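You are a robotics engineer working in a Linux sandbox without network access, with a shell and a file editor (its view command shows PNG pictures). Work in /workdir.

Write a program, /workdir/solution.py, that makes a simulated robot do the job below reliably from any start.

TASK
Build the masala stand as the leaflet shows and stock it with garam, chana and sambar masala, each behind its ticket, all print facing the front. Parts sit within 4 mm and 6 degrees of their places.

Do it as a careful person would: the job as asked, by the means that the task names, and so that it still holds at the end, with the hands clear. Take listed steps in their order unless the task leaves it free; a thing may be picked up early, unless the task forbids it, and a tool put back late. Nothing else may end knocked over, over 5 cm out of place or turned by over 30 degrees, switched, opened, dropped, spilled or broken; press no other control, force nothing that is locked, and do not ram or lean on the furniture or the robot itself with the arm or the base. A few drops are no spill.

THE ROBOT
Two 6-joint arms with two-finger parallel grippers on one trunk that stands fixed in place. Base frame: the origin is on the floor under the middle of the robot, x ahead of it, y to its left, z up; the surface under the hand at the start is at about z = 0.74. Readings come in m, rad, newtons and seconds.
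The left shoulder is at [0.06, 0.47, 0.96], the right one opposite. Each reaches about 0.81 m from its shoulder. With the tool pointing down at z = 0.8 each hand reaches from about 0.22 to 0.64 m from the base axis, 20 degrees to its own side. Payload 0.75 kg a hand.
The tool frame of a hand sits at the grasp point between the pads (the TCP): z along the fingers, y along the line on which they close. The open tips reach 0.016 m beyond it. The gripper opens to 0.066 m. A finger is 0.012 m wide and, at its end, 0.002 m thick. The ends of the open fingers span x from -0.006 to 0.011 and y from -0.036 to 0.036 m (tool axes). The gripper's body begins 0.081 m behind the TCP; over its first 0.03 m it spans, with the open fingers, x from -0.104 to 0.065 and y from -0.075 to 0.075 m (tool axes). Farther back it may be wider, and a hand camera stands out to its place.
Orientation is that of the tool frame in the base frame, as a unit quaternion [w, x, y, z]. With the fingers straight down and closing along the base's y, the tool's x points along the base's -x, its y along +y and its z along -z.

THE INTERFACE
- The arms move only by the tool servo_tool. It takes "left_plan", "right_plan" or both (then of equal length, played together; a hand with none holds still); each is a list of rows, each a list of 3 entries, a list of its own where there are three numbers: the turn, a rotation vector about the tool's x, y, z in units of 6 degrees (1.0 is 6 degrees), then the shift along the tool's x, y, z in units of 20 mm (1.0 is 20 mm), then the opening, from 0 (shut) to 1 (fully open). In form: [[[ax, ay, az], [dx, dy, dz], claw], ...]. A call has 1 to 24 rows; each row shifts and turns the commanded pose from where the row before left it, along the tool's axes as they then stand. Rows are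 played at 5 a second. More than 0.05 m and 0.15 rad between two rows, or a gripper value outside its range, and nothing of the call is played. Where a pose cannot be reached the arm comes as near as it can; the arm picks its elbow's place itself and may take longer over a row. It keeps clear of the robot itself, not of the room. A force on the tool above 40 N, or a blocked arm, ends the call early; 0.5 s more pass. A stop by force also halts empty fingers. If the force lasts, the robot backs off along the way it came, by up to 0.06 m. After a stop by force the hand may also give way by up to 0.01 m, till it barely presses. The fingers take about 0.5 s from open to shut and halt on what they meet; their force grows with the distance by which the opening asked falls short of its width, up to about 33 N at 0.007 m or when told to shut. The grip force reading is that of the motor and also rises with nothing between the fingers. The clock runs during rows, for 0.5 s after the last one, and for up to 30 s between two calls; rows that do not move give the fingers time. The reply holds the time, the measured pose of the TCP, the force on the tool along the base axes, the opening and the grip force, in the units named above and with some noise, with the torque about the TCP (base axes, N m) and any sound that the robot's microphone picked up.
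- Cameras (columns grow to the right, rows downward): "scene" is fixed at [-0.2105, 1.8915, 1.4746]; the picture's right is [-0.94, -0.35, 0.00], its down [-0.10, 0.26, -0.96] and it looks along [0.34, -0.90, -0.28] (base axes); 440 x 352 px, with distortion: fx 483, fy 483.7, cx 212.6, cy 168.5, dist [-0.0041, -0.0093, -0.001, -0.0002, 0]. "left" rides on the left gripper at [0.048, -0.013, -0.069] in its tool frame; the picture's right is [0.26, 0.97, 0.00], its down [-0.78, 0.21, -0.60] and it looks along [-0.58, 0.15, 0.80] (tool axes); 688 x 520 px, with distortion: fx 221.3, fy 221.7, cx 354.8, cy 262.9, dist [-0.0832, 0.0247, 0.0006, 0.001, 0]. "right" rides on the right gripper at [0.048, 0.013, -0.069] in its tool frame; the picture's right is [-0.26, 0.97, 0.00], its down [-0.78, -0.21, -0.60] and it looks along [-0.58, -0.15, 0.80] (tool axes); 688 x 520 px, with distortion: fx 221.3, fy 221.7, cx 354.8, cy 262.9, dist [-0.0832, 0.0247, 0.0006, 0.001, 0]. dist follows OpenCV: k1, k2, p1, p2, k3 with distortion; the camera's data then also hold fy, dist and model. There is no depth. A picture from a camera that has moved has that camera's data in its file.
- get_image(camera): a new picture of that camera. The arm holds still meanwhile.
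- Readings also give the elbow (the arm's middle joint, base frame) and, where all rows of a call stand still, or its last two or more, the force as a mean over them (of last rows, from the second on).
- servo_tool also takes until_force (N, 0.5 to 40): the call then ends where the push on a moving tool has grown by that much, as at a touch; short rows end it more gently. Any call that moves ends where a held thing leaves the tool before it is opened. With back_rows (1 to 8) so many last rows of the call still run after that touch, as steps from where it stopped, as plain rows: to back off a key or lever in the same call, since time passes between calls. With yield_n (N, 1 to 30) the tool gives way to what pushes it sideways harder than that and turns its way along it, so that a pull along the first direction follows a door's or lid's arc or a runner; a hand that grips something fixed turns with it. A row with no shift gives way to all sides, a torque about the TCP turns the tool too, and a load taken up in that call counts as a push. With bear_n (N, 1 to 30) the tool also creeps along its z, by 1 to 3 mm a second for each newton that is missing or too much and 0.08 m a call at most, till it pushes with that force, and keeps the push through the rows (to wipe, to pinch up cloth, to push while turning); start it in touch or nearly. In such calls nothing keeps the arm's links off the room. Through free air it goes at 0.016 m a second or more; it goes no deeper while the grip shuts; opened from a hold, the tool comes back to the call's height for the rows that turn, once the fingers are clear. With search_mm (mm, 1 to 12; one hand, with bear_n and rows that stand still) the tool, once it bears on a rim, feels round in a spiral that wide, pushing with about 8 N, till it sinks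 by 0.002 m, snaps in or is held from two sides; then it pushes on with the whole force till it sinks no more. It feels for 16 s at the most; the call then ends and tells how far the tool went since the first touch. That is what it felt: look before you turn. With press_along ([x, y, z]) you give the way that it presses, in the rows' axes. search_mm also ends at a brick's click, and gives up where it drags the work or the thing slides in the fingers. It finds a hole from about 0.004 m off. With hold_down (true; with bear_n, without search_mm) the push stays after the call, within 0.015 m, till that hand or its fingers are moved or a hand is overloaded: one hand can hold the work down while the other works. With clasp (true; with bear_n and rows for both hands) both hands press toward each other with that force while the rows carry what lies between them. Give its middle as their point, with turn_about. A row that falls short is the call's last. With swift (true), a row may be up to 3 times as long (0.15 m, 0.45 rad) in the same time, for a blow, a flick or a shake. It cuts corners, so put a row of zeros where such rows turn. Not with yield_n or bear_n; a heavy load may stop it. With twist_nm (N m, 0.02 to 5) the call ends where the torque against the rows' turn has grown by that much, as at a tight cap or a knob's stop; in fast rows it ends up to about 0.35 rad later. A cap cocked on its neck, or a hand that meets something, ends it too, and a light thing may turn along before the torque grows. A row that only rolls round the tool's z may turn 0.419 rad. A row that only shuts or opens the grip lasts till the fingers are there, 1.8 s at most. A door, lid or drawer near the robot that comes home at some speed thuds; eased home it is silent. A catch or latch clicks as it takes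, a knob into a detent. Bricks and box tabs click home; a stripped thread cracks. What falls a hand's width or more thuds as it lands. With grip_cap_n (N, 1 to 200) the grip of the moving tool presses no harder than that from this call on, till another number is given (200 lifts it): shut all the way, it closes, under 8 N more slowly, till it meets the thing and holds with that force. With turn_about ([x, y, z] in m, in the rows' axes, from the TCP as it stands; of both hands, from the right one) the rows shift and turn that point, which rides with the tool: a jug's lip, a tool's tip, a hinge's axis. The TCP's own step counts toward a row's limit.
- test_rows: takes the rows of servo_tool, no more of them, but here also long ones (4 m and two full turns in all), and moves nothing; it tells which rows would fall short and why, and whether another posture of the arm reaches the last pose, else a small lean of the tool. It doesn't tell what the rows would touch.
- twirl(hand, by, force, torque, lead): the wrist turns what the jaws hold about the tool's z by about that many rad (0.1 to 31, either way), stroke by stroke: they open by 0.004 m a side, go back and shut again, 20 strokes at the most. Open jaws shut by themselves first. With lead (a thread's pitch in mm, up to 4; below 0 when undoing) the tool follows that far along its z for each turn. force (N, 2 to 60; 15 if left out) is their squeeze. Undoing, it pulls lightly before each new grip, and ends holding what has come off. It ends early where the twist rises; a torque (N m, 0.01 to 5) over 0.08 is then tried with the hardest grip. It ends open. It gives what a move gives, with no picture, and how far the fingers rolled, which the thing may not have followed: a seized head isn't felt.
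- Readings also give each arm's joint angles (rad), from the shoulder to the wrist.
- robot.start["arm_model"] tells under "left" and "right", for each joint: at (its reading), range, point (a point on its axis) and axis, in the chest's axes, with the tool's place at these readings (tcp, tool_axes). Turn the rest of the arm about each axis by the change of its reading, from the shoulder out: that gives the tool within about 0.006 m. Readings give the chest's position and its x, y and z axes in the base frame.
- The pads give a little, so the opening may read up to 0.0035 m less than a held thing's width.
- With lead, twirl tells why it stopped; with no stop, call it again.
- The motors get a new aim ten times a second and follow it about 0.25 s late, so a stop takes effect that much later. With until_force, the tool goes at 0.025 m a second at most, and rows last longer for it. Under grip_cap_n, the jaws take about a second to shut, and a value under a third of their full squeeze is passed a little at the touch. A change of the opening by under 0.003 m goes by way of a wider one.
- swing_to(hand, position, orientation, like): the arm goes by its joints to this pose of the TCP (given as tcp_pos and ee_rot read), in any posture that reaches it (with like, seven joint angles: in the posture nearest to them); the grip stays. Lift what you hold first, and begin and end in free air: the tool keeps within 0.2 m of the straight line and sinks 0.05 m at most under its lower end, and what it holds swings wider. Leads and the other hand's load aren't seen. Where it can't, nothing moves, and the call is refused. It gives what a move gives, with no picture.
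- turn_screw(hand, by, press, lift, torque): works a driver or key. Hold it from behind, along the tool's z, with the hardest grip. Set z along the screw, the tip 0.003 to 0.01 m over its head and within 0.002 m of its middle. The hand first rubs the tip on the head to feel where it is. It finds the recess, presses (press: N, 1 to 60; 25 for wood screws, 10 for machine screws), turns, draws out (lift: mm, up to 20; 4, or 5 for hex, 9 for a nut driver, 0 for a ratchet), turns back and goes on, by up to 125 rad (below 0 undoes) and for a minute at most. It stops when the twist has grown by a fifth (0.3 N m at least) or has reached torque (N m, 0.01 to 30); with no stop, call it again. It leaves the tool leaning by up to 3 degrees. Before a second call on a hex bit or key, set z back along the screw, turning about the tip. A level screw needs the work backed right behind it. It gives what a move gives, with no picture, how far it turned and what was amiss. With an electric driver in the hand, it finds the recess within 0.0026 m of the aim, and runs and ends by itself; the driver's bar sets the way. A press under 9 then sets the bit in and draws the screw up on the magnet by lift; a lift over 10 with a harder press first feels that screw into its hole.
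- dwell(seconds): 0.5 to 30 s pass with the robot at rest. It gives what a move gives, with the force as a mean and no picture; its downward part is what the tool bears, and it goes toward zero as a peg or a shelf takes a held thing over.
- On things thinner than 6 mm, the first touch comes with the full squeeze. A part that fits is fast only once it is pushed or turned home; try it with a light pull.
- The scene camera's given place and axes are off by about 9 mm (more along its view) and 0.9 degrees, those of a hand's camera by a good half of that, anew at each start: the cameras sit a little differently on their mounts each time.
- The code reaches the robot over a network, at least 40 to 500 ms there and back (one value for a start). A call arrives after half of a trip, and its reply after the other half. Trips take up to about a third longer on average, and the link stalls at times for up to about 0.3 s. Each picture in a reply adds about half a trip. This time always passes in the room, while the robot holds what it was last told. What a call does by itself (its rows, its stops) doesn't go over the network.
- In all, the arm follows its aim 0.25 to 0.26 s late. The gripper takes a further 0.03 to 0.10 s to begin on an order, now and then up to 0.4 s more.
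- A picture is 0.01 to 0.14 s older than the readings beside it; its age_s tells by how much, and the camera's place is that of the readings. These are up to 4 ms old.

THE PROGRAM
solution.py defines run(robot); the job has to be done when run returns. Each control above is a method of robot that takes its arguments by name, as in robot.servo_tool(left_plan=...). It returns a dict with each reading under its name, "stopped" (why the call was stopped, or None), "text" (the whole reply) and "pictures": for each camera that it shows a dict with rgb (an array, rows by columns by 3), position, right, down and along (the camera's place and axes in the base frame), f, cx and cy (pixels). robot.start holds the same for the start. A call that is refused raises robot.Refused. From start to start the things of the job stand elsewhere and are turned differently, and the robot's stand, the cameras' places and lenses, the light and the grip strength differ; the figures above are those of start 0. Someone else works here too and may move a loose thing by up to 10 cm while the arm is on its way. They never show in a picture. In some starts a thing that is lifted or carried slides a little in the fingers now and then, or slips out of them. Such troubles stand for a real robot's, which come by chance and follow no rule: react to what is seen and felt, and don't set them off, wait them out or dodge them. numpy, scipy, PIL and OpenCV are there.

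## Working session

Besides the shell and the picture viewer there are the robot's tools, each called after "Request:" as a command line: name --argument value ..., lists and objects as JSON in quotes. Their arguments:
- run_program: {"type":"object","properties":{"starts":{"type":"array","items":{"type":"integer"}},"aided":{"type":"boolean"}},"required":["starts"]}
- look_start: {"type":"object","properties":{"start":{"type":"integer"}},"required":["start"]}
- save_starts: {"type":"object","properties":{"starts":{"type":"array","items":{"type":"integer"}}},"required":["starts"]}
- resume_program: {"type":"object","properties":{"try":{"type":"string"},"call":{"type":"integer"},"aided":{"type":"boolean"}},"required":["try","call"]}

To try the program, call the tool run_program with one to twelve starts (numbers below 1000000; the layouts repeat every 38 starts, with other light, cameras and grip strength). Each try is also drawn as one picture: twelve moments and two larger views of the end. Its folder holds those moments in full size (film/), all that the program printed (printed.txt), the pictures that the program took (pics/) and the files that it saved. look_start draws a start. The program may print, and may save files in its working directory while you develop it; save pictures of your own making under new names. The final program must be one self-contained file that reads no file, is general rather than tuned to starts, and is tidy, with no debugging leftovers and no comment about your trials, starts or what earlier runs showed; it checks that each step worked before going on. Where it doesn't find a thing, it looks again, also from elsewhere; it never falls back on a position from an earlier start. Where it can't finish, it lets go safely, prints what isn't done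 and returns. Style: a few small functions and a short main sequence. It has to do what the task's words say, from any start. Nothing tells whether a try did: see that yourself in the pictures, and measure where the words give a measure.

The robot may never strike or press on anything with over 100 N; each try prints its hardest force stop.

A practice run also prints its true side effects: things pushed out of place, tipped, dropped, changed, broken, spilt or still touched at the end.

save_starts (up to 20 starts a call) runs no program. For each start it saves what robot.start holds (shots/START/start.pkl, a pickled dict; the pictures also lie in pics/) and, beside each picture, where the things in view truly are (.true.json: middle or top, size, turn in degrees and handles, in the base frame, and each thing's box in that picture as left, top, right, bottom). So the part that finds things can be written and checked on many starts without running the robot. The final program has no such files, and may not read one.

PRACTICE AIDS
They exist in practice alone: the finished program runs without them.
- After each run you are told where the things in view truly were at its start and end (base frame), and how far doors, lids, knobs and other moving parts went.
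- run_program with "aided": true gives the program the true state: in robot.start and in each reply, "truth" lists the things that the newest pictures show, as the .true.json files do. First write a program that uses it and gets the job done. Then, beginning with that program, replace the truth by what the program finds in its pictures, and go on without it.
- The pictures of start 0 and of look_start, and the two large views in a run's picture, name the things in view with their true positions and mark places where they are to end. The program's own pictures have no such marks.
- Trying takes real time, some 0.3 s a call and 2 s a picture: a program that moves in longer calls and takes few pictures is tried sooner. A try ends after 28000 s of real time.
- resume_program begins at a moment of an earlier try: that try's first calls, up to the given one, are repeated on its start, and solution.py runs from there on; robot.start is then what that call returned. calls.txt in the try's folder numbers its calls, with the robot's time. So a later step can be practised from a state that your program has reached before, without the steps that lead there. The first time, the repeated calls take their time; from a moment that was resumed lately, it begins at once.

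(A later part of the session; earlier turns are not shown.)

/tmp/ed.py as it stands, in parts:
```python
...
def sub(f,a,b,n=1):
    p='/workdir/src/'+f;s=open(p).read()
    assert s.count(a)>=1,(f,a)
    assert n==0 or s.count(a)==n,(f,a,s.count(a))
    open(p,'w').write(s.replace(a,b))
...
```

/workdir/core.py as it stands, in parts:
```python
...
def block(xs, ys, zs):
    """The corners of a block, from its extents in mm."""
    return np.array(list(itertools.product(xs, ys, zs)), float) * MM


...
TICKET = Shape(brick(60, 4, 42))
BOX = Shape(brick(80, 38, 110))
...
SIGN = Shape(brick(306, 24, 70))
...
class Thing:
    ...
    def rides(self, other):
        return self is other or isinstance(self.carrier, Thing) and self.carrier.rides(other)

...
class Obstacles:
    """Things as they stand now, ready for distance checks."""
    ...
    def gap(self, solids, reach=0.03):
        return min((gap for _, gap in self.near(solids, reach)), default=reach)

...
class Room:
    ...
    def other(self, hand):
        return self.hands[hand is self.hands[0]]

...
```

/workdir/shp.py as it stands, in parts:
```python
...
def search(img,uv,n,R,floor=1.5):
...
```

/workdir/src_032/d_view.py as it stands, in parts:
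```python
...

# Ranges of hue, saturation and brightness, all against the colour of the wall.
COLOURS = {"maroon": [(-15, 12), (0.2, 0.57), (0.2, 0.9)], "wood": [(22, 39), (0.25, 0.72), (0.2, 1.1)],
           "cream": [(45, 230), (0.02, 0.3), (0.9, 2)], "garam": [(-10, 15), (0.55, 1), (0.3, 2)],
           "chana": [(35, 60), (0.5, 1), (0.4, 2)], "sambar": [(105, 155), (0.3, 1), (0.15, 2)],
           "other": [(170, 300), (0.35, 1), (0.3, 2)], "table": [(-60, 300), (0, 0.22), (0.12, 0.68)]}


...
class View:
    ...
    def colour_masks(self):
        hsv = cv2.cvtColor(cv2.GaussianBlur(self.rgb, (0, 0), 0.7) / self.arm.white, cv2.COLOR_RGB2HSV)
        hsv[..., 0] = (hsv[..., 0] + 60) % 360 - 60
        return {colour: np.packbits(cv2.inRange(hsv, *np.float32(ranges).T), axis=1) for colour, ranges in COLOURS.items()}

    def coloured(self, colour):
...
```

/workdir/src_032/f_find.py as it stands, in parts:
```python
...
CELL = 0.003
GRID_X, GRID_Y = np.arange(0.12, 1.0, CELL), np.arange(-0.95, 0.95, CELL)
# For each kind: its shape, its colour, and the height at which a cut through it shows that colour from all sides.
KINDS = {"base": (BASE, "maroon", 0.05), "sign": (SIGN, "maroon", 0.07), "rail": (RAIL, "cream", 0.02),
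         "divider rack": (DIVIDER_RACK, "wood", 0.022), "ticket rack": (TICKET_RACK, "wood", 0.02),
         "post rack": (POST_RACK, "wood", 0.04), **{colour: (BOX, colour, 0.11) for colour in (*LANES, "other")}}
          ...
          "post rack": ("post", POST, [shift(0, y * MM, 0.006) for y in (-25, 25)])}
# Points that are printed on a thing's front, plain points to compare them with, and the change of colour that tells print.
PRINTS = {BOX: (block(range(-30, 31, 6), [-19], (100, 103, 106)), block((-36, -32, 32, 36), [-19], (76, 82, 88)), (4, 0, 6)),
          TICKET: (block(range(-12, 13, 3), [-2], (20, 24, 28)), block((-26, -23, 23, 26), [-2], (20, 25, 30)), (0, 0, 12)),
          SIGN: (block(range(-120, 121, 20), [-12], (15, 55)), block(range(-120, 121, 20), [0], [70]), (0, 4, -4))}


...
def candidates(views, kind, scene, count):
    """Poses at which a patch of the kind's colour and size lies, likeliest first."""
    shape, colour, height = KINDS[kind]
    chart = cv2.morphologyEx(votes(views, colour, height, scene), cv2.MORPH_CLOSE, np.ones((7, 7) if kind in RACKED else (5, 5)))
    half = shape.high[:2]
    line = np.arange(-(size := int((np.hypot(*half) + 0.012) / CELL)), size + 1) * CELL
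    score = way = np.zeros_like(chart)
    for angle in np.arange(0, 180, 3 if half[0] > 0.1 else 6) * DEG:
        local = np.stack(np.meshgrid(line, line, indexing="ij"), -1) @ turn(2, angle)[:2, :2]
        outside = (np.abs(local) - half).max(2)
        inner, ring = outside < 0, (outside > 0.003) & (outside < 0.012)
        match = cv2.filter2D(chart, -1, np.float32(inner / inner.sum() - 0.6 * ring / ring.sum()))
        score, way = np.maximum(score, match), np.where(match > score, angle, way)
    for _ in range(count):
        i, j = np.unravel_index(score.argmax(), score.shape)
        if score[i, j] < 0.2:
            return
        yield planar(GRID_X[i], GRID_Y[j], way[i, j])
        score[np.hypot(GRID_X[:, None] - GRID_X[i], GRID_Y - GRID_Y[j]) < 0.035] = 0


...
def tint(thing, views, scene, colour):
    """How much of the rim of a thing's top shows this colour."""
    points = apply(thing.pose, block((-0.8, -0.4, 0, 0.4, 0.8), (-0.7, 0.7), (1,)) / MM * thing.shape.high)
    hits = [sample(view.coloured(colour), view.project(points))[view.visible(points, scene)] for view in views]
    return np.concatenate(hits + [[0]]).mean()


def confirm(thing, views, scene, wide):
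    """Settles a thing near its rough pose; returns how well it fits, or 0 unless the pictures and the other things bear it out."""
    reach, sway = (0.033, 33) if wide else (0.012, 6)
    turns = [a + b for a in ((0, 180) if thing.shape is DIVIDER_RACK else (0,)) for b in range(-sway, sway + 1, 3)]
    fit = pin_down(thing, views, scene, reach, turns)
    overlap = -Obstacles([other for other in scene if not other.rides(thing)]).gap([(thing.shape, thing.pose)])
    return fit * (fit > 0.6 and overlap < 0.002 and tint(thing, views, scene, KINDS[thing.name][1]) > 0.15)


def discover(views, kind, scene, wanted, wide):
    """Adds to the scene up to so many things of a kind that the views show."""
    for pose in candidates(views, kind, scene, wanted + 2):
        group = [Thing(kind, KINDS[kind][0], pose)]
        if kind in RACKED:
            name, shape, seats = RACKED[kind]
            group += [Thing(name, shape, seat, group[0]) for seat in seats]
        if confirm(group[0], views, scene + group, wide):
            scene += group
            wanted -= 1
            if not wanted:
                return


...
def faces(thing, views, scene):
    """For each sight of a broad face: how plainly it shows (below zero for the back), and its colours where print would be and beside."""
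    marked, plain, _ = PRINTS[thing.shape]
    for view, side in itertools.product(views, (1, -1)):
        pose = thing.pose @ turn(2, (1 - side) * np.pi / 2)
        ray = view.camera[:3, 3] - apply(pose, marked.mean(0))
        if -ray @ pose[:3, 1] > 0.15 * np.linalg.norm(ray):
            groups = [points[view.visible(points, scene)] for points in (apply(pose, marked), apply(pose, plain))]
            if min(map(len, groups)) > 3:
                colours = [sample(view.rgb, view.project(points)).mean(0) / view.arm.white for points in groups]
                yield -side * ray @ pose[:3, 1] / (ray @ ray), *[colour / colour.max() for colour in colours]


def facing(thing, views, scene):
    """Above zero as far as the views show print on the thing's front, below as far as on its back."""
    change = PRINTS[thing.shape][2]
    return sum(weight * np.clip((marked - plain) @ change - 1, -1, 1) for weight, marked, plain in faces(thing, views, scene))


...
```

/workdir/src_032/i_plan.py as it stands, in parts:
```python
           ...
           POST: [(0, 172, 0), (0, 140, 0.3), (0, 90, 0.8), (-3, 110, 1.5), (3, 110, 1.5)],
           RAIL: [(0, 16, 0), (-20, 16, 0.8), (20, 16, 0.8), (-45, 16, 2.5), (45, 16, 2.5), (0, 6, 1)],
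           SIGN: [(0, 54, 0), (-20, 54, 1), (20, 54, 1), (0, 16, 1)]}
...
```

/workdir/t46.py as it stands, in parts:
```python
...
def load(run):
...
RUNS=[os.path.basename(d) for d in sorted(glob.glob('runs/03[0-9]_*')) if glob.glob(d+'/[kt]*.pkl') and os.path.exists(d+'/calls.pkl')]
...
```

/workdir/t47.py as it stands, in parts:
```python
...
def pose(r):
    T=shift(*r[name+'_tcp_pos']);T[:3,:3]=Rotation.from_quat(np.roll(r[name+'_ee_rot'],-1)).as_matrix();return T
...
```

```bash
cd /workdir; python t48.py divider rail ticket post sign | cut -c1-230 | head -130
```

```text
divider
156 191 76[1] 68:0 61:1 52:1 45:3 37:1 30:1 22:1 13:1 5:1 0:6 T-0 
156 227 74[2] 66:0 57:-1 47:-1 39:1 30:0 22:1 14:1 5:1 -1:12 T-1 
156 265 70[0] 62:2 57:1 47:0 37:0 28:1 19:1 13:3 6:4 0:4 T-0 
156 321 73[1] 65:0 56:0 49:1 41:0 34:1 27:0 20:3 11:1 2:2 -1:3 T-0 
161 241 75[1] 66:0 57:0 43:1 35:-1 30:1 22:1 14:1 7:1 1:6 T-0 
161 281 75[1] 66:-1 60:-1 49:-1 44:-1 33:-1 25:0 16:0 7:0 -0:3 T-0 
161 322 72[2] 63:0 54:-1 45:-1 37:0 28:-1 18:0 8:-1 -0:2 T-1 
161 360 75[2] 65:0 56:0 47:0 37:-1 28:0 19:-1 11:0 2:-1 T2 
163 233 73[0] 68:1 56:3 41:1 34:0 30:1 24:2 17:1 12:2 4:1 0:4 T-0 
163 276 79[0] 71:2 63:2 54:1 45:1 38:1 30:1 23:2 15:2 7:1 0:8 T-0 
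163 334 78[2] 70:-2 62:-1 54:-2 47:-1 38:-1 30:-1 22:-1 14:-1 6:0 0:4 T-0 
163 375 76[0] 68:2 60:2 53:2 44:2 37:3 28:2 20:2 11:1 2:2 -2:13 T-0 
166 211 74[2] 64:-1 56:-1 46:-1 37:0 28:0 17:-1 8:-1 1:1 T0 
166 249 73[1] 63:0 54:0 40:1 27:0 16:1 6:2 1:6 T0 
166 291 75[0] 68:4 68:5 S68 ~68:0 S68 ~67:2 S68 ~59:-2 49:0 44:3 36:1 28:1 22:4 14:2 2:1 -0:4 S-0 
166 351 78[1] 73:1 67:-1 58:0 47:0 40:2 32:1 23:0 15:0 14:7 S15/2° ~8:-1 1:2 T1 
169 294 75[-1] 68:5 70:12 S68 ~69:3 S68 ~60:0 50:1 42:1 36:2 28:1 20:2 13:3 4:2 1:6 S-0 
169 376 76[1] 68:0 60:0 51:1 43:0 35:1 26:1 18:1 10:1 1:1 T1 
169 435 72[-2] 70:1 S70 ~68:2 S68 ~65:1 60:4 52:4 42:3 36:3 28:4 21:4 13:3 4:3 -0:7 T1 
169 484 76[0] 69:1 62:-1 52:0 42:2 33:2 24:1 16:2 8:2 0:10 T0 
174 196 78[0] 70:0 61:1 56:0 46:0 41:5 28:-1 18:1 9:2 1:6 T0 
174 233 76[1] 67:1 59:0 51:0 42:0 34:2 26:1 18:1 10:2 1:1 T1 
174 270 77[2] 63:-2 56:-2 48:0 42:0 34:-1 25:-1 16:-2 7:0 0:1 T-0 
174 324 73[1] 66:0 58:1 50:2 42:3 35:3 26:3 19:3 10:3 4:5 0:12 T9/6° FAIL
174 352 76[2] 68:0 59:0 50:0 40:0 31:0 21:-1 12:0 2:-1 1:11 S0 
177 227 73[0] 67:0 58:1 51:1 43:1 35:2 28:2 20:2 12:1 4:0 1:5 S1 
177 271 73[0] 69:0 66:0 S66 ~56:-2 47:1 38:1 30:1 20:1 10:1 1:3 T-0 
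177 314 75[0] 66:1 57:2 48:2 39:1 30:1 21:1 12:2 3:2 0:8 S-0 
177 357 79[-2] 77:2 S77 ~70:0 65:2 54:3 43:3 34:3 25:4 16:6 11:13 10:22 S12/3° ~10:7 S12/3° ~10:6 S13/3° ~10:6 S12/3° ~9:5 8:22 S12/4° ~8:8 4:21 4:26 S9/6° FAIL
177 401 76[0] 68:1 58:1 50:1 41:1 32:1 23:1 16:4 6:0 1:7 T-0 
180 461 73[1] 66:1 57:0 49:0 41:0 37:4 27:0 17:0 4:0 1:5 S0 
180 501 74[0] 64:0 60:0 53:1 40:1 34:1 28:0 20:1 12:1 6:1 -0:10 T-0 
180 540 76[1] 66:0 58:-1 50:1 41:1 32:1 21:0 16:4 13:8 10:13 S12/3° ~9:9 S12/3° ~5:2 5:18 S8/5° ~4:6 4:17 S7/5° ~4:8 4:19 S8/5° ~4:8 4:11 S9/5° ~5:10 5:10 S7/6° ~4:10 S7/6° FAIL
180 628 76[0] 67:2 58:1 48:1 40:1 31:1 23:2 15:2 5:0 0:11 T-0 
180 667 76[1] 66:0 57:1 49:1 41:1 33:-1 24:1 14:1 6:1 0:12 T-0 
185 255 74[0] 71:1 61:2 51:-1 44:-1 41:5 31:2 22:1 12:1 5:2 -1:4 T-0 
185 290 76[0] 69:1 61:0 53:1 43:0 35:1 28:2 21:1 11:0 3:2 1:10 S-0 
185 325 74[0] 66:2 62:2 55:3 45:1 39:1 32:2 23:2 15:3 7:2 0:3 T1 
185 365 75[-1] 71:0 63:1 56:2 46:1 38:2 31:2 23:3 15:3 5:2 0:6 T-0 
rail
156 359 18[1] 8:0 T8 
161 397 15[0] 9:2 T9 7:1 S8 
163 418 21[-2] 16:0 9:4 T9/-2° 
166 398 23[1] 16:-1 15:4 S15 ~8:-1 T8 
169 522 18[1] 10:0 7:0 S8 
174 400 22[-1] 16:3 15:17 S15 ~7:3 T7 
177 448 17[0] 15:9 S15 ~17:4 S16 ~11:1 10:0 S11 ~8:1 S8 
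180 715 23[1] 17:0 13:9 13:14 S14 ~13:8 S13 ~12:10 S12 ~12:12 S12 ~12:13 S12 FAIL
180 780 20[1] 15:7 15:12 S15 ~4:-1 T4 
185 403 18[1] 10:1 5:1 T6 
ticket
156 386 18[0] 13:7 4:2 2:14 S-1 
156 419 19[1] 11:5 2:1 0:9 S-1 
156 454 18[2] 11:8 10:14 S11 ~1:-5 T1 
161 440 20[1] 12:0 1:1 T0 
161 469 16[2] 7:0 1:2 T-0 
161 499 19[2] 8:0 0:6 T-0 
166 434 20[1] 13:1 4:0 -0:3 T-0 
166 476 25[2] 17:-1 12:1 11:6 S11 ~3:0 -0:2 T0 
166 511 21[2] 10:-1 0:1 T-1 
169 608 16[2] 10:10 9:12 S7 ~-1:-1 T1/2° 
169 697 19[2] 11:3 1:-2 T1 
169 735 18[-2] 12:6 4:2 2:8 S1 
174 438 24[2] 13:0 9:7 6:11 6:16 S5/-12° FAIL
174 460 19[2] 10:-1 1:0 T2 
174 493 18[1] 11:3 3:1 -0:5 T-1 
174 524 17[1] 11:1 3:1 -0:9 T-0 
177 525 21[0] 20:1 S20 ~13:1 12:2 S13 ~12:2 S11 ~1:-1 T2 
177 565 16[-2] 14:3 S14 ~13:3 S13 ~12:2 S12 ~5:0 1:6 T1 
177 614 22[-1] 17:1 6:2 2:9 1:17 S1 
180 835 19[2] 12:1 11:8 S11 ~4:-2 1:2 T0 
180 895 20[1] 12:1 4:1 0:5 T0 
180 930 18[1] 12:5 1:5 T0 
185 431 19[2] 10:0 1:5 T-0 
185 457 19[2] 11:-1 3:-1 0:12 S-0 
185 494 20[1] 15:1 7:1 0:3 T-0 
post
156 880 55[1] 45:0 40:-1 36:-1 30:1 22:1 13:0 5:1 1:7 T1 
156 935 51[2] 40:-1 31:0 21:0 12:0 3:0 -1:7 T-0 
161 995 56[2] 51:-1 47:1 40:-1 28:0 18:0 8:0 -1:3 T-1 
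161 1032 53[1] 42:0 35:0 26:1 16:1 6:1 -0:16 T-0 
166 1020 60[0] 53:2 39:2 26:2 13:2 4:2 -1:8 T0 
166 1053 61[0] 58:-1 S58 ~42:-3 37:-1 24:2 12:1 0:3 T0 
169 1263 57[1] 50:-1 39:2 28:1 18:0 8:2 -1:3 T-1 
169 1297 55[1] 46:0 36:0 27:1 16:1 6:1 -0:13 T-1 
174 979 58[2] 49:-1 43:-1 36:1 29:0 22:0 13:-1 4:-1 -1:3 T-1 
174 1040 56[0] 49:0 44:2 34:0 27:2 19:3 11:2 3:1 -0:5 S1 
177 1195 60[1] 54:-1 50:0 48:2 S48 ~38:-4 28:1 18:1 8:1 0:10 T0 
177 1237 57[2] 53:-1 42:-1 31:0 21:0 11:-1 2:0 -0:14 S-1 
185 901 58[2] 57:-1 S57 ~49:-4 44:-1 38:1 30:0 23:0 15:0 7:0 -0:0 T1 
185 960 50[2] 39:0 30:-1 20:0 11:1 1:-1 T2 
sign
156 971 24[0] 14:-1 4:-1 1:0 S1 
161 1071 30[-1] 22:1 16:0 7:1 1:9 T0 
166 1094 29[-1] 16:-1 6:0 -0:8 T-0 
169 1341 27[-1] 20:0 13:0 7:0 1:4 T0 
174 1077 25[1] 12:-2 5:-1 2:-2 T2 
177 1271 26[0] 19:0 11:-1 5:-2 0:2 T0 
185 998 26[0] 17:1 10:-1 2:-1 -0:0 S0 
```

```bash
cd /workdir; python t48.py box | cut -c1-230 | head -60; grep -h " left " runs/032_*/printed.txt | cut -c1-60 | awk '{print $4,$5,$6,$8,$9,$10}' | head -5
```

```text
box
156 488 69[0] 59:0 56:0 53:0 S54 46:1 39:1 30:1 21:1 14:1 6:1 -1:6 T-1 
156 524 73[0] 67:1 58:-1 54:1 T55 48:1 41:0 34:2 27:1 18:1 10:1 2:1 -0:7 S-2 
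156 562 73[0] 64:1 56:0 52:1 T53 45:1 37:1 28:1 19:2 11:1 3:1 0:11 S-1 
156 782 59[1] 50:0 41:0 T42 39:-3 S39 31:0 23:0 14:0 6:0 -1:4 T-0 
161 533 70[-2] 64:1 62:1 S62 ~62:3 S61 ~52:1 T52 46:2 39:2 31:2 25:3 18:3 10:3 1:3 T0 
161 581 74[-1] 73:0 S73 ~71:0 S71 ~67:0 60:2 54:2 T55 50:1 44:2 37:2 30:2 22:1 14:2 4:2 -1:6 T-1 
161 749 65[-1] 60:1 53:2 51:2 S51 41:1 35:2 28:2 20:3 12:2 5:2 -1:8 T-0 
166 585 76[1] 69:-1 67:-1 S67 ~57:-2 56:-1 S56 ~50:-1 T50 44:0 34:0 25:1 16:1 7:0 -1:5 T-0 
166 668 65[0] 57:0 54:0 52:0 S52 ~50:0 S50 49:0 S49 ~46:-1 41:1 34:2 27:1 18:2 11:1 5:6 5:14 S6 ~-1:0 T-1 
166 757 68[-1] 63:3 56:2 50:2 T53 50:1 S51 46:2 39:3 30:2 22:2 15:2 7:2 -0:8 T-0 
166 963 57[0] 49:2 42:2 T41 34:1 27:1 18:1 10:0 3:1 0:7 S0 
169 896 67[1] 58:0 50:0 T50 44:-3 33:-1 26:1 19:1 11:1 3:1 0:3 S0 
169 936 67[0] 60:1 54:0 52:0 S52 ~50:-2 S50 45:1 36:0 32:2 31:11 S31 ~21:-1 18:0 10:0 6:10 6:14 S7 ~-0:-1 T-0 
174 591 72[2] 63:0 55:-2 53:-1 S53 45:-1 36:0 28:-1 20:-1 11:-2 6:11 5:16 S-1 
174 664 72[0] 64:-1 61:2 S63 ~60:-2 S60 ~58:-2 S58 ~56:-2 S56 ~54:-3 S54 FAIL
174 692 69[1] 61:-1 60:-1 S60 ~59:-3 S59 ~58:-4 S58 ~58:-3 S59 ~58:-4 S58 FAIL
177 648 73[-1] 70:1 S70 ~65:0 62:0 S62/2° ~56:1 53:-1 S53 47:2 38:0 33:1 25:1 17:1 9:2 0:4 T-2 
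177 759 72[1] 65:-1 59:0 52:0 T53 38:0 32:0 26:0 21:0 12:1 3:0 0:3 S-0 
177 815 68[1] 59:1 52:0 T51 43:-1 34:0 26:1 19:0 11:0 2:-1 1:4 S-0 
180 1116 69[2] 60:2 57:7 S57/-3° ~58:3 S58/-2° ~59:2 S60/-2° ~60:1 S59 ~60:1 S60 FAIL
(-22, -83, 30, 0) to [0.38,
0.0 0.5 -0.0 -0.0 0.0 -0.1
0.2 0.4 -0.0 -0.0 0.0 -0.1
-0.1 0.5 -0.0 -0.0 -0.0 0.0
0.0 0.1 -0.0 -0.0 0.0 -0.1
```

```bash
cd /workdir; cat > t54.py <<'E'
import glob,re,sys
for f in sorted(glob.glob(f'runs/{sys.argv[1]}_*/printed.txt')):
    name='';last=None;out=[]
    for l in open(f):
        w=l.split()
        if len(w)<2: continue
        if w[1]=='====': name=' '.join(x for x in w[2:4] if x.isalpha()).split()[-1];name='box' if name in('garam','chana','sambar') else name
        if w[1] in('there','stuck'): last=w[2:5]+w[6:9];F=re.search(r'F(-?\d+,-?\d+,-?\d+)',l)[1]
        if w[1]=='left' and name in sys.argv[2:]:
            e=[float(x) for x in w[3:6]]
            if sum(x*x for x in e)**.5>2.2: print(f.split('/')[1][-3:],w[0],name,'held',*last,F,'-> left',*w[2:10])
            out.append(e)
    import numpy as np
    if out: print('   ',len(out),np.mean(out,0).round(1),np.std(out,0).round(1))
E
python t54.py 032 box ticket | head -70
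```

```text
156 618 box held 1.0 1.7 -0.5 -0.1 -0.3 0.3 1,1,8 -> left 0.80 -0.3 3.6 -0.0 | 0.3 0.5 -0.2
    12 [-0.4  0.6 -0. ] [0.7 1.2 0.1]
161 685 box held -1.9 -2.1 0.4 0.5 -0.1 0.1 -3,-2,5 -> left 0.79 -1.0 -3.2 -0.5 | -0.4 0.2 0.0
161 822 box held -2.5 -0.8 -2.1 0.2 0.2 0.6 0,1,8 -> left 0.74 -0.9 -2.1 -1.5 | -0.9 0.1 -0.3
    12 [-0.4 -0.7 -0.2] [0.6 1.2 0.5]
166 696 box held -2.1 0.4 -1.2 0.1 -0.7 0.0 5,-6,0 -> left 0.79 -2.9 1.7 -0.4 | -0.4 0.1 -0.2
    12 [ 0.  -0.  -0.1] [1.1 0.8 0.1]
169 826 box held -5.5 -0.1 -2.8 0.1 2.4 0.2 0,-1,4 -> left 0.84 -0.2 -3.9 -0.4 | -0.9 -0.3 0.2
169 1078 box held -1.5 1.5 -0.3 -0.0 0.5 0.4 1,2,2 -> left 0.74 -0.2 2.2 -0.1 | 0.5 -0.4 -0.1
    12 [-0.  -0.1 -0. ] [0.6 1.5 0.2]
174 573 box held -0.5 1.6 0.9 0.1 -0.1 0.4 0,1,2 -> left 0.71 -2.5 1.0 -0.0 | -0.0 0.0 -0.3
174 609 box held 1.9 2.8 -0.8 0.6 0.4 -0.3 -2,2,18 -> left 0.82 3.0 1.4 -0.0 | 0.0 0.0 -0.1
    12 [0.3 0.5 0. ] [1.2 0.6 0. ]
177 624 ticket held -0.3 -1.1 0.9 -0.9 -0.7 0.4 -1,1,16 -> left 0.73 -1.1 0.1 3.1 | 2.1 0.7 -0.0
177 832 box held -2.6 -2.1 -0.1 -0.1 1.4 0.2 0,1,5 -> left 0.79 -2.2 -2.3 0.0 | -0.2 1.2 -0.3
    12 [ 0.  -0.8  0.3] [1.  1.  0.9]
180 904 ticket held 0.0 0.5 0.5 0.1 0.8 -0.3 -2,0,6 -> left 0.62 -0.5 -0.8 2.2 | -2.4 0.2 -0.2
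180 938 ticket held -0.6 -0.2 0.3 0.2 0.4 -0.2 1,-0,6 -> left 0.76 0.3 0.3 2.4 | 2.0 0.2 -0.0
180 1222 box held -2.5 -2.5 -0.5 -0.4 0.9 -0.2 -1,1,6 -> left 0.79 0.7 -2.6 0.0 | 0.0 0.0 -0.0
180 1500 box held -0.6 -0.8 -0.6 0.2 0.4 0.0 2,-1,10 -> left 0.84 -0.2 -2.7 0.4 | -1.0 -0.2 -0.1
    11 [ 0.1 -0.8  0.5] [0.5 1.2 0.9]
185 586 box held -3.8 0.8 1.9 0.7 0.7 0.2 1,-2,2 -> left 0.75 -4.1 -0.1 0.2 | 0.3 1.1 0.1
185 657 box held 4.5 -1.0 0.7 0.5 -1.4 -0.5 1,0,5 -> left 0.75 2.0 -1.0 -0.0 | 0.0 -0.0 -0.4
185 729 box held 0.9 -0.6 -0.4 0.2 0.4 0.2 -1,2,5 -> left 0.87 2.3 0.2 -0.0 | -0.0 0.0 0.1
    12 [0.1 0.  0. ] [1.5 1.  0.1]
```

```bash
cd /workdir; grep -h -A3 -B6 "^624 left" runs/032_start177/printed.txt | cut -c1-260; grep -h  "^904 left\|^938 left" runs/032_start180/printed.txt | cut -c1-360; python - <<'E'
import pickle
L=pickle.load(open('/workdir/runs/032_start177/calls.pkl','rb'))
T=[r['truth'] for n,k,r in L if r.get('truth')]
for t in T[-1]: print(t['name'],t['centre'],t.get('foot_top_z'),t.get('tilt'))
E
```

```text
616 down 0.0 0.7 6.4 | -0.1 -0.1 0.1 b 0.0 0.0 2.0  r:w2.8 F-1,-1,1
617 down -0.5 -0.4 2.4 | -0.2 0.0 0.2 b 0.0 0.0 1.5  r:w2.8 F-2,0,8
618 down -1.1 -1.0 1.4 | -0.5 0.1 0.0 b 0.0 0.0 3.5  r:w2.8 F-1,1,16
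620 o118 l d3/5 r d4/11 base:0.76/448 samb*:0.69/67
620 stuck -0.3 -1.1 0.9 | -0.9 -0.7 0.4 r:w2.8 F-1,1,16  TRUE rail(1,-105) foot 14 top 36 yaw -180 tilt 1; ticket(-92,-106) foot 23 top 66 yaw 0 tilt 1; ticket(2,-106) foot 23 top 65 yaw 0 tilt 5; ticket(93,-106) foot 22 top 65 yaw 0 tilt 4
624 o119 l d4/3 r d3/7 base:0.80/648 divi:0.38/48 chan:0.41/68
624 left 0.73 -1.1 0.1 3.1 | 2.1 0.7 -0.0   TRUE rail(1,-105) foot 16 top 36 yaw -180 tilt 0; ticket(-92,-106) foot 24 top 66 yaw 0 tilt 0; ticket(1,-105) foot 24 top 66 yaw 0 tilt 0; ticket(92,-105) foot 24 top 66 yaw 0 tilt 0
624 sits -0.8 -0.7 3.1 | 2.1 0.7 -0.0 
624 ==== garam [-92.  -53.5] t=2701 cpu=150
624 plan 1.0 garam r (0,95,35,camup)
904 left 0.62 -0.5 -0.8 2.2 | -2.4 0.2 -0.2   TRUE rail(-1,-106) foot 16 top 36 yaw 179 tilt 0; ticket(-93,-105) foot 24 top 66 yaw -1 tilt 0; ticket(-1,-107) foot 24 top 66 yaw -1 tilt 4
938 left 0.76 0.3 0.3 2.4 | 2.0 0.2 -0.0   TRUE rail(-2,-106) foot 16 top 36 yaw 179 tilt 0; ticket(-94,-106) foot 24 top 66 yaw 0 tilt 0; ticket(-2,-106) foot 24 top 66 yaw -1 tilt 0; ticket(89,-106) foot 24 top 66 yaw 0 tilt 4
stepped stand base [0.427, -0.119, 0.78] [0.74, 0.82] 0
lane divider [0.29, -0.131, 0.808] [0.752, 0.864] 0
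lane divider [0.382, -0.124, 0.808] [0.752, 0.864] 0
lane divider [0.474, -0.117, 0.808] [0.752, 0.864] 0
lane divider [0.565, -0.109, 0.808] [0.752, 0.864] 0
header post [0.55, -0.214, 0.862] [0.77, 0.955] 0
header post [0.32, -0.232, 0.862] [0.77, 0.955] 0
header sign [0.434, -0.222, 0.97] [0.935, 1.005] 0
ticket rail [0.419, -0.014, 0.766] [0.756, 0.776] 0
price ticket [0.511, -0.007, 0.785] [0.764, 0.806] 0
price ticket [0.419, -0.014, 0.785] [0.764, 0.806] 0
price ticket [0.328, -0.021, 0.785] [0.764, 0.806] 0
organic chana masala box [0.427, -0.122, 0.842] [0.787, 0.897] 0
organic garam masala box [0.523, -0.173, 0.867] [0.812, 0.922] 0
organic sambar masala box [0.335, -0.128, 0.842] [0.787, 0.897] 0
organic garam masala box [0.519, -0.114, 0.842] [0.787, 0.897] 0
```

```bash
cd /workdir; cat > e1.py <<'E'
from ed import *
# A: colours
sub('d_view.py','''# Ranges of hue, saturation and brightness, all against the colour of the wall.
COLOURS = {"maroon": [(-15, 12), (0.2, 0.57), (0.2, 0.9)], "wood": [(22, 39), (0.25, 0.72), (0.2, 1.1)],
           "cream": [(45, 230), (0.02, 0.3), (0.9, 2)], "garam": [(-10, 15), (0.55, 1), (0.3, 2)],
           "chana": [(35, 60), (0.5, 1), (0.4, 2)], "sambar": [(105, 155), (0.3, 1), (0.15, 2)],
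           "other": [(170, 300), (0.35, 1), (0.3, 2)], "table": [(-60, 300), (0, 0.22), (0.12, 0.68)]}
''','''# Ranges of hue, saturation and brightness, all against the colour of the wall; and for colours that glare washes out, theirs then.
COLOURS = {"maroon": [(-15, 12), (0.2, 0.57), (0.2, 0.9)], "wood": [(22, 39), (0.25, 0.72), (0.2, 1.1)],
           "cream": [(45, 230), (0.02, 0.3), (0.9, 2)], "garam": [(-10, 15), (0.55, 1), (0.3, 2)],
           "chana": [(35, 60), (0.5, 1), (0.4, 2)], "sambar": [(105, 155), (0.3, 1), (0.15, 2)],
           "other": [(170, 300), (0.35, 1), (0.3, 2)], "table": [(-60, 300), (0, 0.22), (0.12, 0.68)]}
IN_GLARE = {"garam": [(-15, 20), (0.35, 1), (1, 2)], "chana": [(42, 72), (0.3, 1), (0.9, 2)]}
''')
sub('d_view.py','''        return {colour: np.packbits(cv2.inRange(hsv, *np.float32(ranges).T), axis=1) for colour, ranges in COLOURS.items()}
''','''        within = lambda ranges: np.packbits(cv2.inRange(hsv, *np.float32(ranges).T), axis=1)
        return {colour: within(ranges) | within(IN_GLARE.get(colour, ranges)) for colour, ranges in COLOURS.items()}
''')
sub('f_find.py','np.arange(-0.95, 0.95, CELL)','np.arange(-0.87, 0.87, CELL)')
sub('f_find.py','if score[i, j] < 0.2:','if score[i, j] < 0.15:')
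sub('f_find.py','candidates(views, kind, scene, wanted + 2)','candidates(views, kind, scene, wanted + (5 if wide else 2))')
# C: duplicates, print
sub('f_find.py','''    overlap = -Obstacles([other for other in scene if not other.rides(thing)]).gap([(thing.shape, thing.pose)])
    return fit * (fit > 0.6 and overlap < 0.002 and tint(thing, views, scene, KINDS[thing.name][1]) > 0.15)
''','''    others = [other for other in scene if not other.rides(thing)]
    alone = Obstacles(others).gap([(thing.shape, thing.pose)]) > -0.002 and cdist([thing.pose[:3, 3]], [other.pose[:3, 3] for other in others]).min() > 0.015
    return fit * (fit > 0.6 and alone and tint(thing, views, scene, KINDS[thing.name][1]) > 0.15)
''')
sub('f_find.py','''# Points that are printed on a thing's front, plain points to compare them with, and the change of colour that tells print.
PRINTS = {BOX: (block(range(-30, 31, 6), [-19], (100, 103, 106)), block((-36, -32, 32, 36), [-19], (76, 82, 88)), (4, 0, 6)),
          TICKET: (block(range(-12, 13, 3), [-2], (20, 24, 28)), block((-26, -23, 23, 26), [-2], (20, 25, 30)), (0, 0, 12)),
          SIGN: (block(range(-120, 121, 20), [-12], (15, 55)), block(range(-120, 121, 20), [0], [70]), (0, 4, -4))}
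''','''# Points that are printed on a thing's front, points to compare them with, and a weighing of their colours that passes a bar where there is print.
PRINTS = {BOX: (block(range(-30, 31, 6), [-19], (100, 103, 106)), block((-30, -27, 27, 30), [-19], (56, 60, 64, 68)), (2, 0, 3), -0.3),
          TICKET: (block(range(-12, 13, 3), [-2], (20, 24, 28)), block((-26, -23, 23, 26), [-2], (20, 25, 30)), (0, 0, 12), 1),
          SIGN: (block(range(-120, 121, 20), [-12], (15, 55)), block(range(-120, 121, 20), [0], [70]), (0, 4, -4), 1.1)}
''')
sub('f_find.py','marked, plain, _ = PRINTS[thing.shape]','marked, plain = PRINTS[thing.shape][:2]')
sub('f_find.py','''    change = PRINTS[thing.shape][2]
    return sum(weight * np.clip((marked - plain) @ change - 1, -1, 1) for''','''    change, bar = PRINTS[thing.shape][2:]
    return sum(weight * np.clip((marked - plain) @ change - bar, -1, 1) for''')
# B
sub('i_plan.py','(-45, 16, 2.5), (45, 16, 2.5), (0, 6, 1)]','(-45, 16, 2.5), (45, 16, 2.5), (0, 6, 1), (0, 21, 3)]')
E
python e1.py; sh build.sh; cat > t55.py <<'E'
from t46 import *
D=collections.defaultdict(list)
for run in [r for r in RUNS if r[-3:] not in('180',)][int(sys.argv[1])::2]:
    log,room,views=load(run)
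    if run=='032_start157': room.things.pop()
    out=[]
    for t in room.things:
        if t.shape in PRINTS and t.name!='other':
            F=[(w,(m-p)@PRINTS[t.shape][2]-PRINTS[t.shape][3]) for w,m,p in faces(t,views,room.things)]
            D[t.name]+=F
            out.append(f'{t.name[:2]}{facing(t,views,room.things):.1f}')
    print(run[-3:],*out,flush=True)
for k,v in D.items():
    v=np.array(v);print(k,*[f'{s}: {np.percentile(v[v[:,0]*s>.5,1],[2,10,50,90,98]).round(2)}' for s in(1,-1)])
E
(OMP_NUM_THREADS=1 python t55.py 0 > /tmp/a0.txt 2>&1 & OMP_NUM_THREADS=1 python t55.py 1 > /tmp/a1.txt 2>&1; wait); cat /tmp/a0.txt /tmp/a1.txt | head -60
```

```text
106 si3.5 ch3.4 ga2.4 sa3.1 ga3.1 ga7.6 ch4.6 ch2.3 sa5.8 sa10.0 ga4.7 ch2.2 sa4.5
t77 si4.3 ch4.3 ga3.1 sa1.5 ga5.9 ga4.6 ga3.6 ch1.6 ch3.9 ch2.3 sa1.3 sa5.1 sa9.6
t89 si4.2 ch2.6 ga2.4 sa2.4 ga3.5 ga8.5 ga3.5 ch4.0 ch13.9 ch6.5 sa2.1 sa3.3 sa2.9
106 si3.4 ch2.4 ga2.4 sa3.1 ga2.6 ga7.6 ch4.5 ch2.3 sa6.0 sa10.0 ga7.1 sa10.0 ch2.3
118 si3.9 ch4.8 ga3.2 sa3.6 ga15.7 ga3.2 ga0.8 ch3.8 ch20.3 ch1.9 sa8.3 sa1.7 sa8.0
124 si4.5 ch4.1 ga1.9 sa2.6 ga5.0 ga4.6 ga4.4 ch1.4 ch18.2 ch2.8 sa5.0 sa11.0 sa1.4
128 si4.6 ch2.8 ga2.4 sa1.9 ga8.9 ga2.5 ga4.6 ch0.5 ch9.2 ch1.8 sa3.1 sa1.3 sa1.7
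156 si3.3 ch4.1 ga3.3 sa2.0 ga15.6 ga0.8 ga3.1 ch2.0 ch18.2 ch2.5 sa8.3 sa1.9 sa7.9
161 si2.9 ch4.9 ga4.9 sa1.8 ga7.8 ga10.3 ga3.9 ch12.3 ch7.1 ch4.8 sa12.8 sa2.5 sa4.8
166 si4.4 ch2.9 ga2.4 sa2.0 ga7.0 ga2.6 ga4.8 ch0.5 ch6.9 ch2.2 sa1.3 sa4.0 sa1.8
174 si3.7 ch3.3 ga2.7 sa3.0 ga16.0 ga9.6 ga1.3 ch18.4 ch3.5 ch6.3 sa4.6 sa9.4 sa4.9
185 si5.3 ch2.8 ga1.8 sa2.5 ga5.3 ga2.1 ga7.8 ch1.4 ch7.4 ch2.4 sa3.8 sa5.9 sa1.7
sign 1: [1.  1.1 1.2 1.3 1.3] -1: [-0.9 -0.9 -0.9 -0.8 -0.5]
chana ticket 1: [1.  1.2 1.9 2.7 2.8] -1: [-2.5 -2.4 -1.6 -1.2 -1.1]
garam ticket 1: [1.4 1.7 2.3 2.9 3. ] -1: [-2.7 -2.1 -1.6 -1.3 -0.7]
sambar ticket 1: [0.9 1.  1.4 1.4 1.4] -1: [-2.2 -2.  -1.6 -0.8 -0.4]
garam 1: [0.7 1.1 1.7 2.  2.1] -1: [-2.1 -1.9 -1.7 -1.4 -1.3]
chana 1: [0.8 1.1 2.  2.5 2.5] -1: [-2.4 -2.4 -2.1 -1.7 -1.5]
sambar 1: [1.1 1.5 2.  2.4 2.5] -1: [-2.  -2.  -1.8 -1.1 -0.2]
112 si4.1 ch3.1 ga3.8 sa3.0 ga4.5 ga8.1 ga6.8 ch7.7 ch7.8 ch7.2 sa0.8 sa12.0 sa2.3
t78 si5.1 ch5.5 ga4.0 sa3.1 ga7.5 ga5.9 ga5.4 ch13.5 ch1.0 ch2.2 sa0.3 sa16.1 sa2.9
t96 si6.2 ch6.5 ga5.8 sa4.3 ga8.1 ga8.1 ga2.2 ch4.9 ch2.4 ch22.2 sa8.2 sa7.1 sa15.6
114 si4.0 ch3.1 ga2.0 sa2.1 ga3.2 ga4.1 ga1.2 ch10.1 ch7.0 ch3.0 sa8.5 sa7.2 sa1.9
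119 si3.6 ch2.2 ga2.4 sa1.4 ga11.9 ga7.3 ga0.5 ch4.8 ch6.9 ch6.7 sa4.2 sa5.0 sa4.6
125 si4.4 ch4.1 ga2.6 sa2.6 ga4.4 ga5.0 ga2.3 ch8.6 ch12.4 ch10.3 sa17.9 sa8.1 sa7.0
t77 si4.3 ch4.2 ga3.1 sa1.5 ga5.9 ga4.6 ga2.4 ch1.6 ch3.9 ch2.6 sa1.3 sa5.1 sa9.7
157 si-3.8 ti-2.8 ti-2.8 ti-2.0 ga-6.0 ga0.6 ch6.8 ch4.9 sa-2.9 sa-7.6 sa-3.8 ga9.7
163 si3.8 ch4.0 ga2.3 sa2.0 ga2.9 ga5.5 ga2.3 ch7.7 ch7.8 ch9.8 sa17.1 sa6.5 sa6.8
169 si4.1 ch3.7 ga2.7 sa2.5 ga10.2 ga1.4 ga7.2 ch2.1 ch6.6 ch7.5 sa9.3 sa13.3 sa0.8
177 si5.1 ch4.6 ga2.5 sa2.7 ga2.1 ga6.9 ch11.4 sa8.6 sa17.2 ga3.1 ch2.7 ch13.5 sa3.6
sign 1: [0.4 1.2 1.3 1.3 1.4] -1: [-1.  -1.  -0.8  0.9  1.2]
chana ticket 1: [0.9 1.2 2.3 2.7 2.9] -1: [-1.9 -1.9 -1.6 -1.2 -1.2]
garam ticket 1: [1.7 1.8 2.5 3.1 3.3] -1: [-2.5 -1.9 -1.5 -1.2 -1.2]
sambar ticket 1: [0.8 0.9 1.3 1.9 2.3] -1: [-1.9 -1.7 -1.5 -1.2 -0.8]
garam 1: [-1.7  0.9  1.4  1.8  1.9] -1: [-2.1 -1.9 -1.8 -1.4 -1. ]
chana 1: [1.1 1.5 2.2 2.5 2.5] -1: [-2.4 -2.3 -2.1 -1.7 -1.5]
sambar 1: [1.1 1.6 2.3 2.5 2.5] -1: [-2.1 -2.  -1.9  1.9  2.5]
Traceback (most recent call last):
  File "/workdir/t55.py", line 14, in <module>
    v=np.array(v);print(k,*[f'{s}: {np.percentile(v[v[:,0]*s>.5,1],[2,10,50,90,98]).round(2)}' for s in(1,-1)])
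                                    ~~~~~~~~~~~~~^^^^^^^^^^^^^^^^^^^^^^^^^^^^^^^^^^
```

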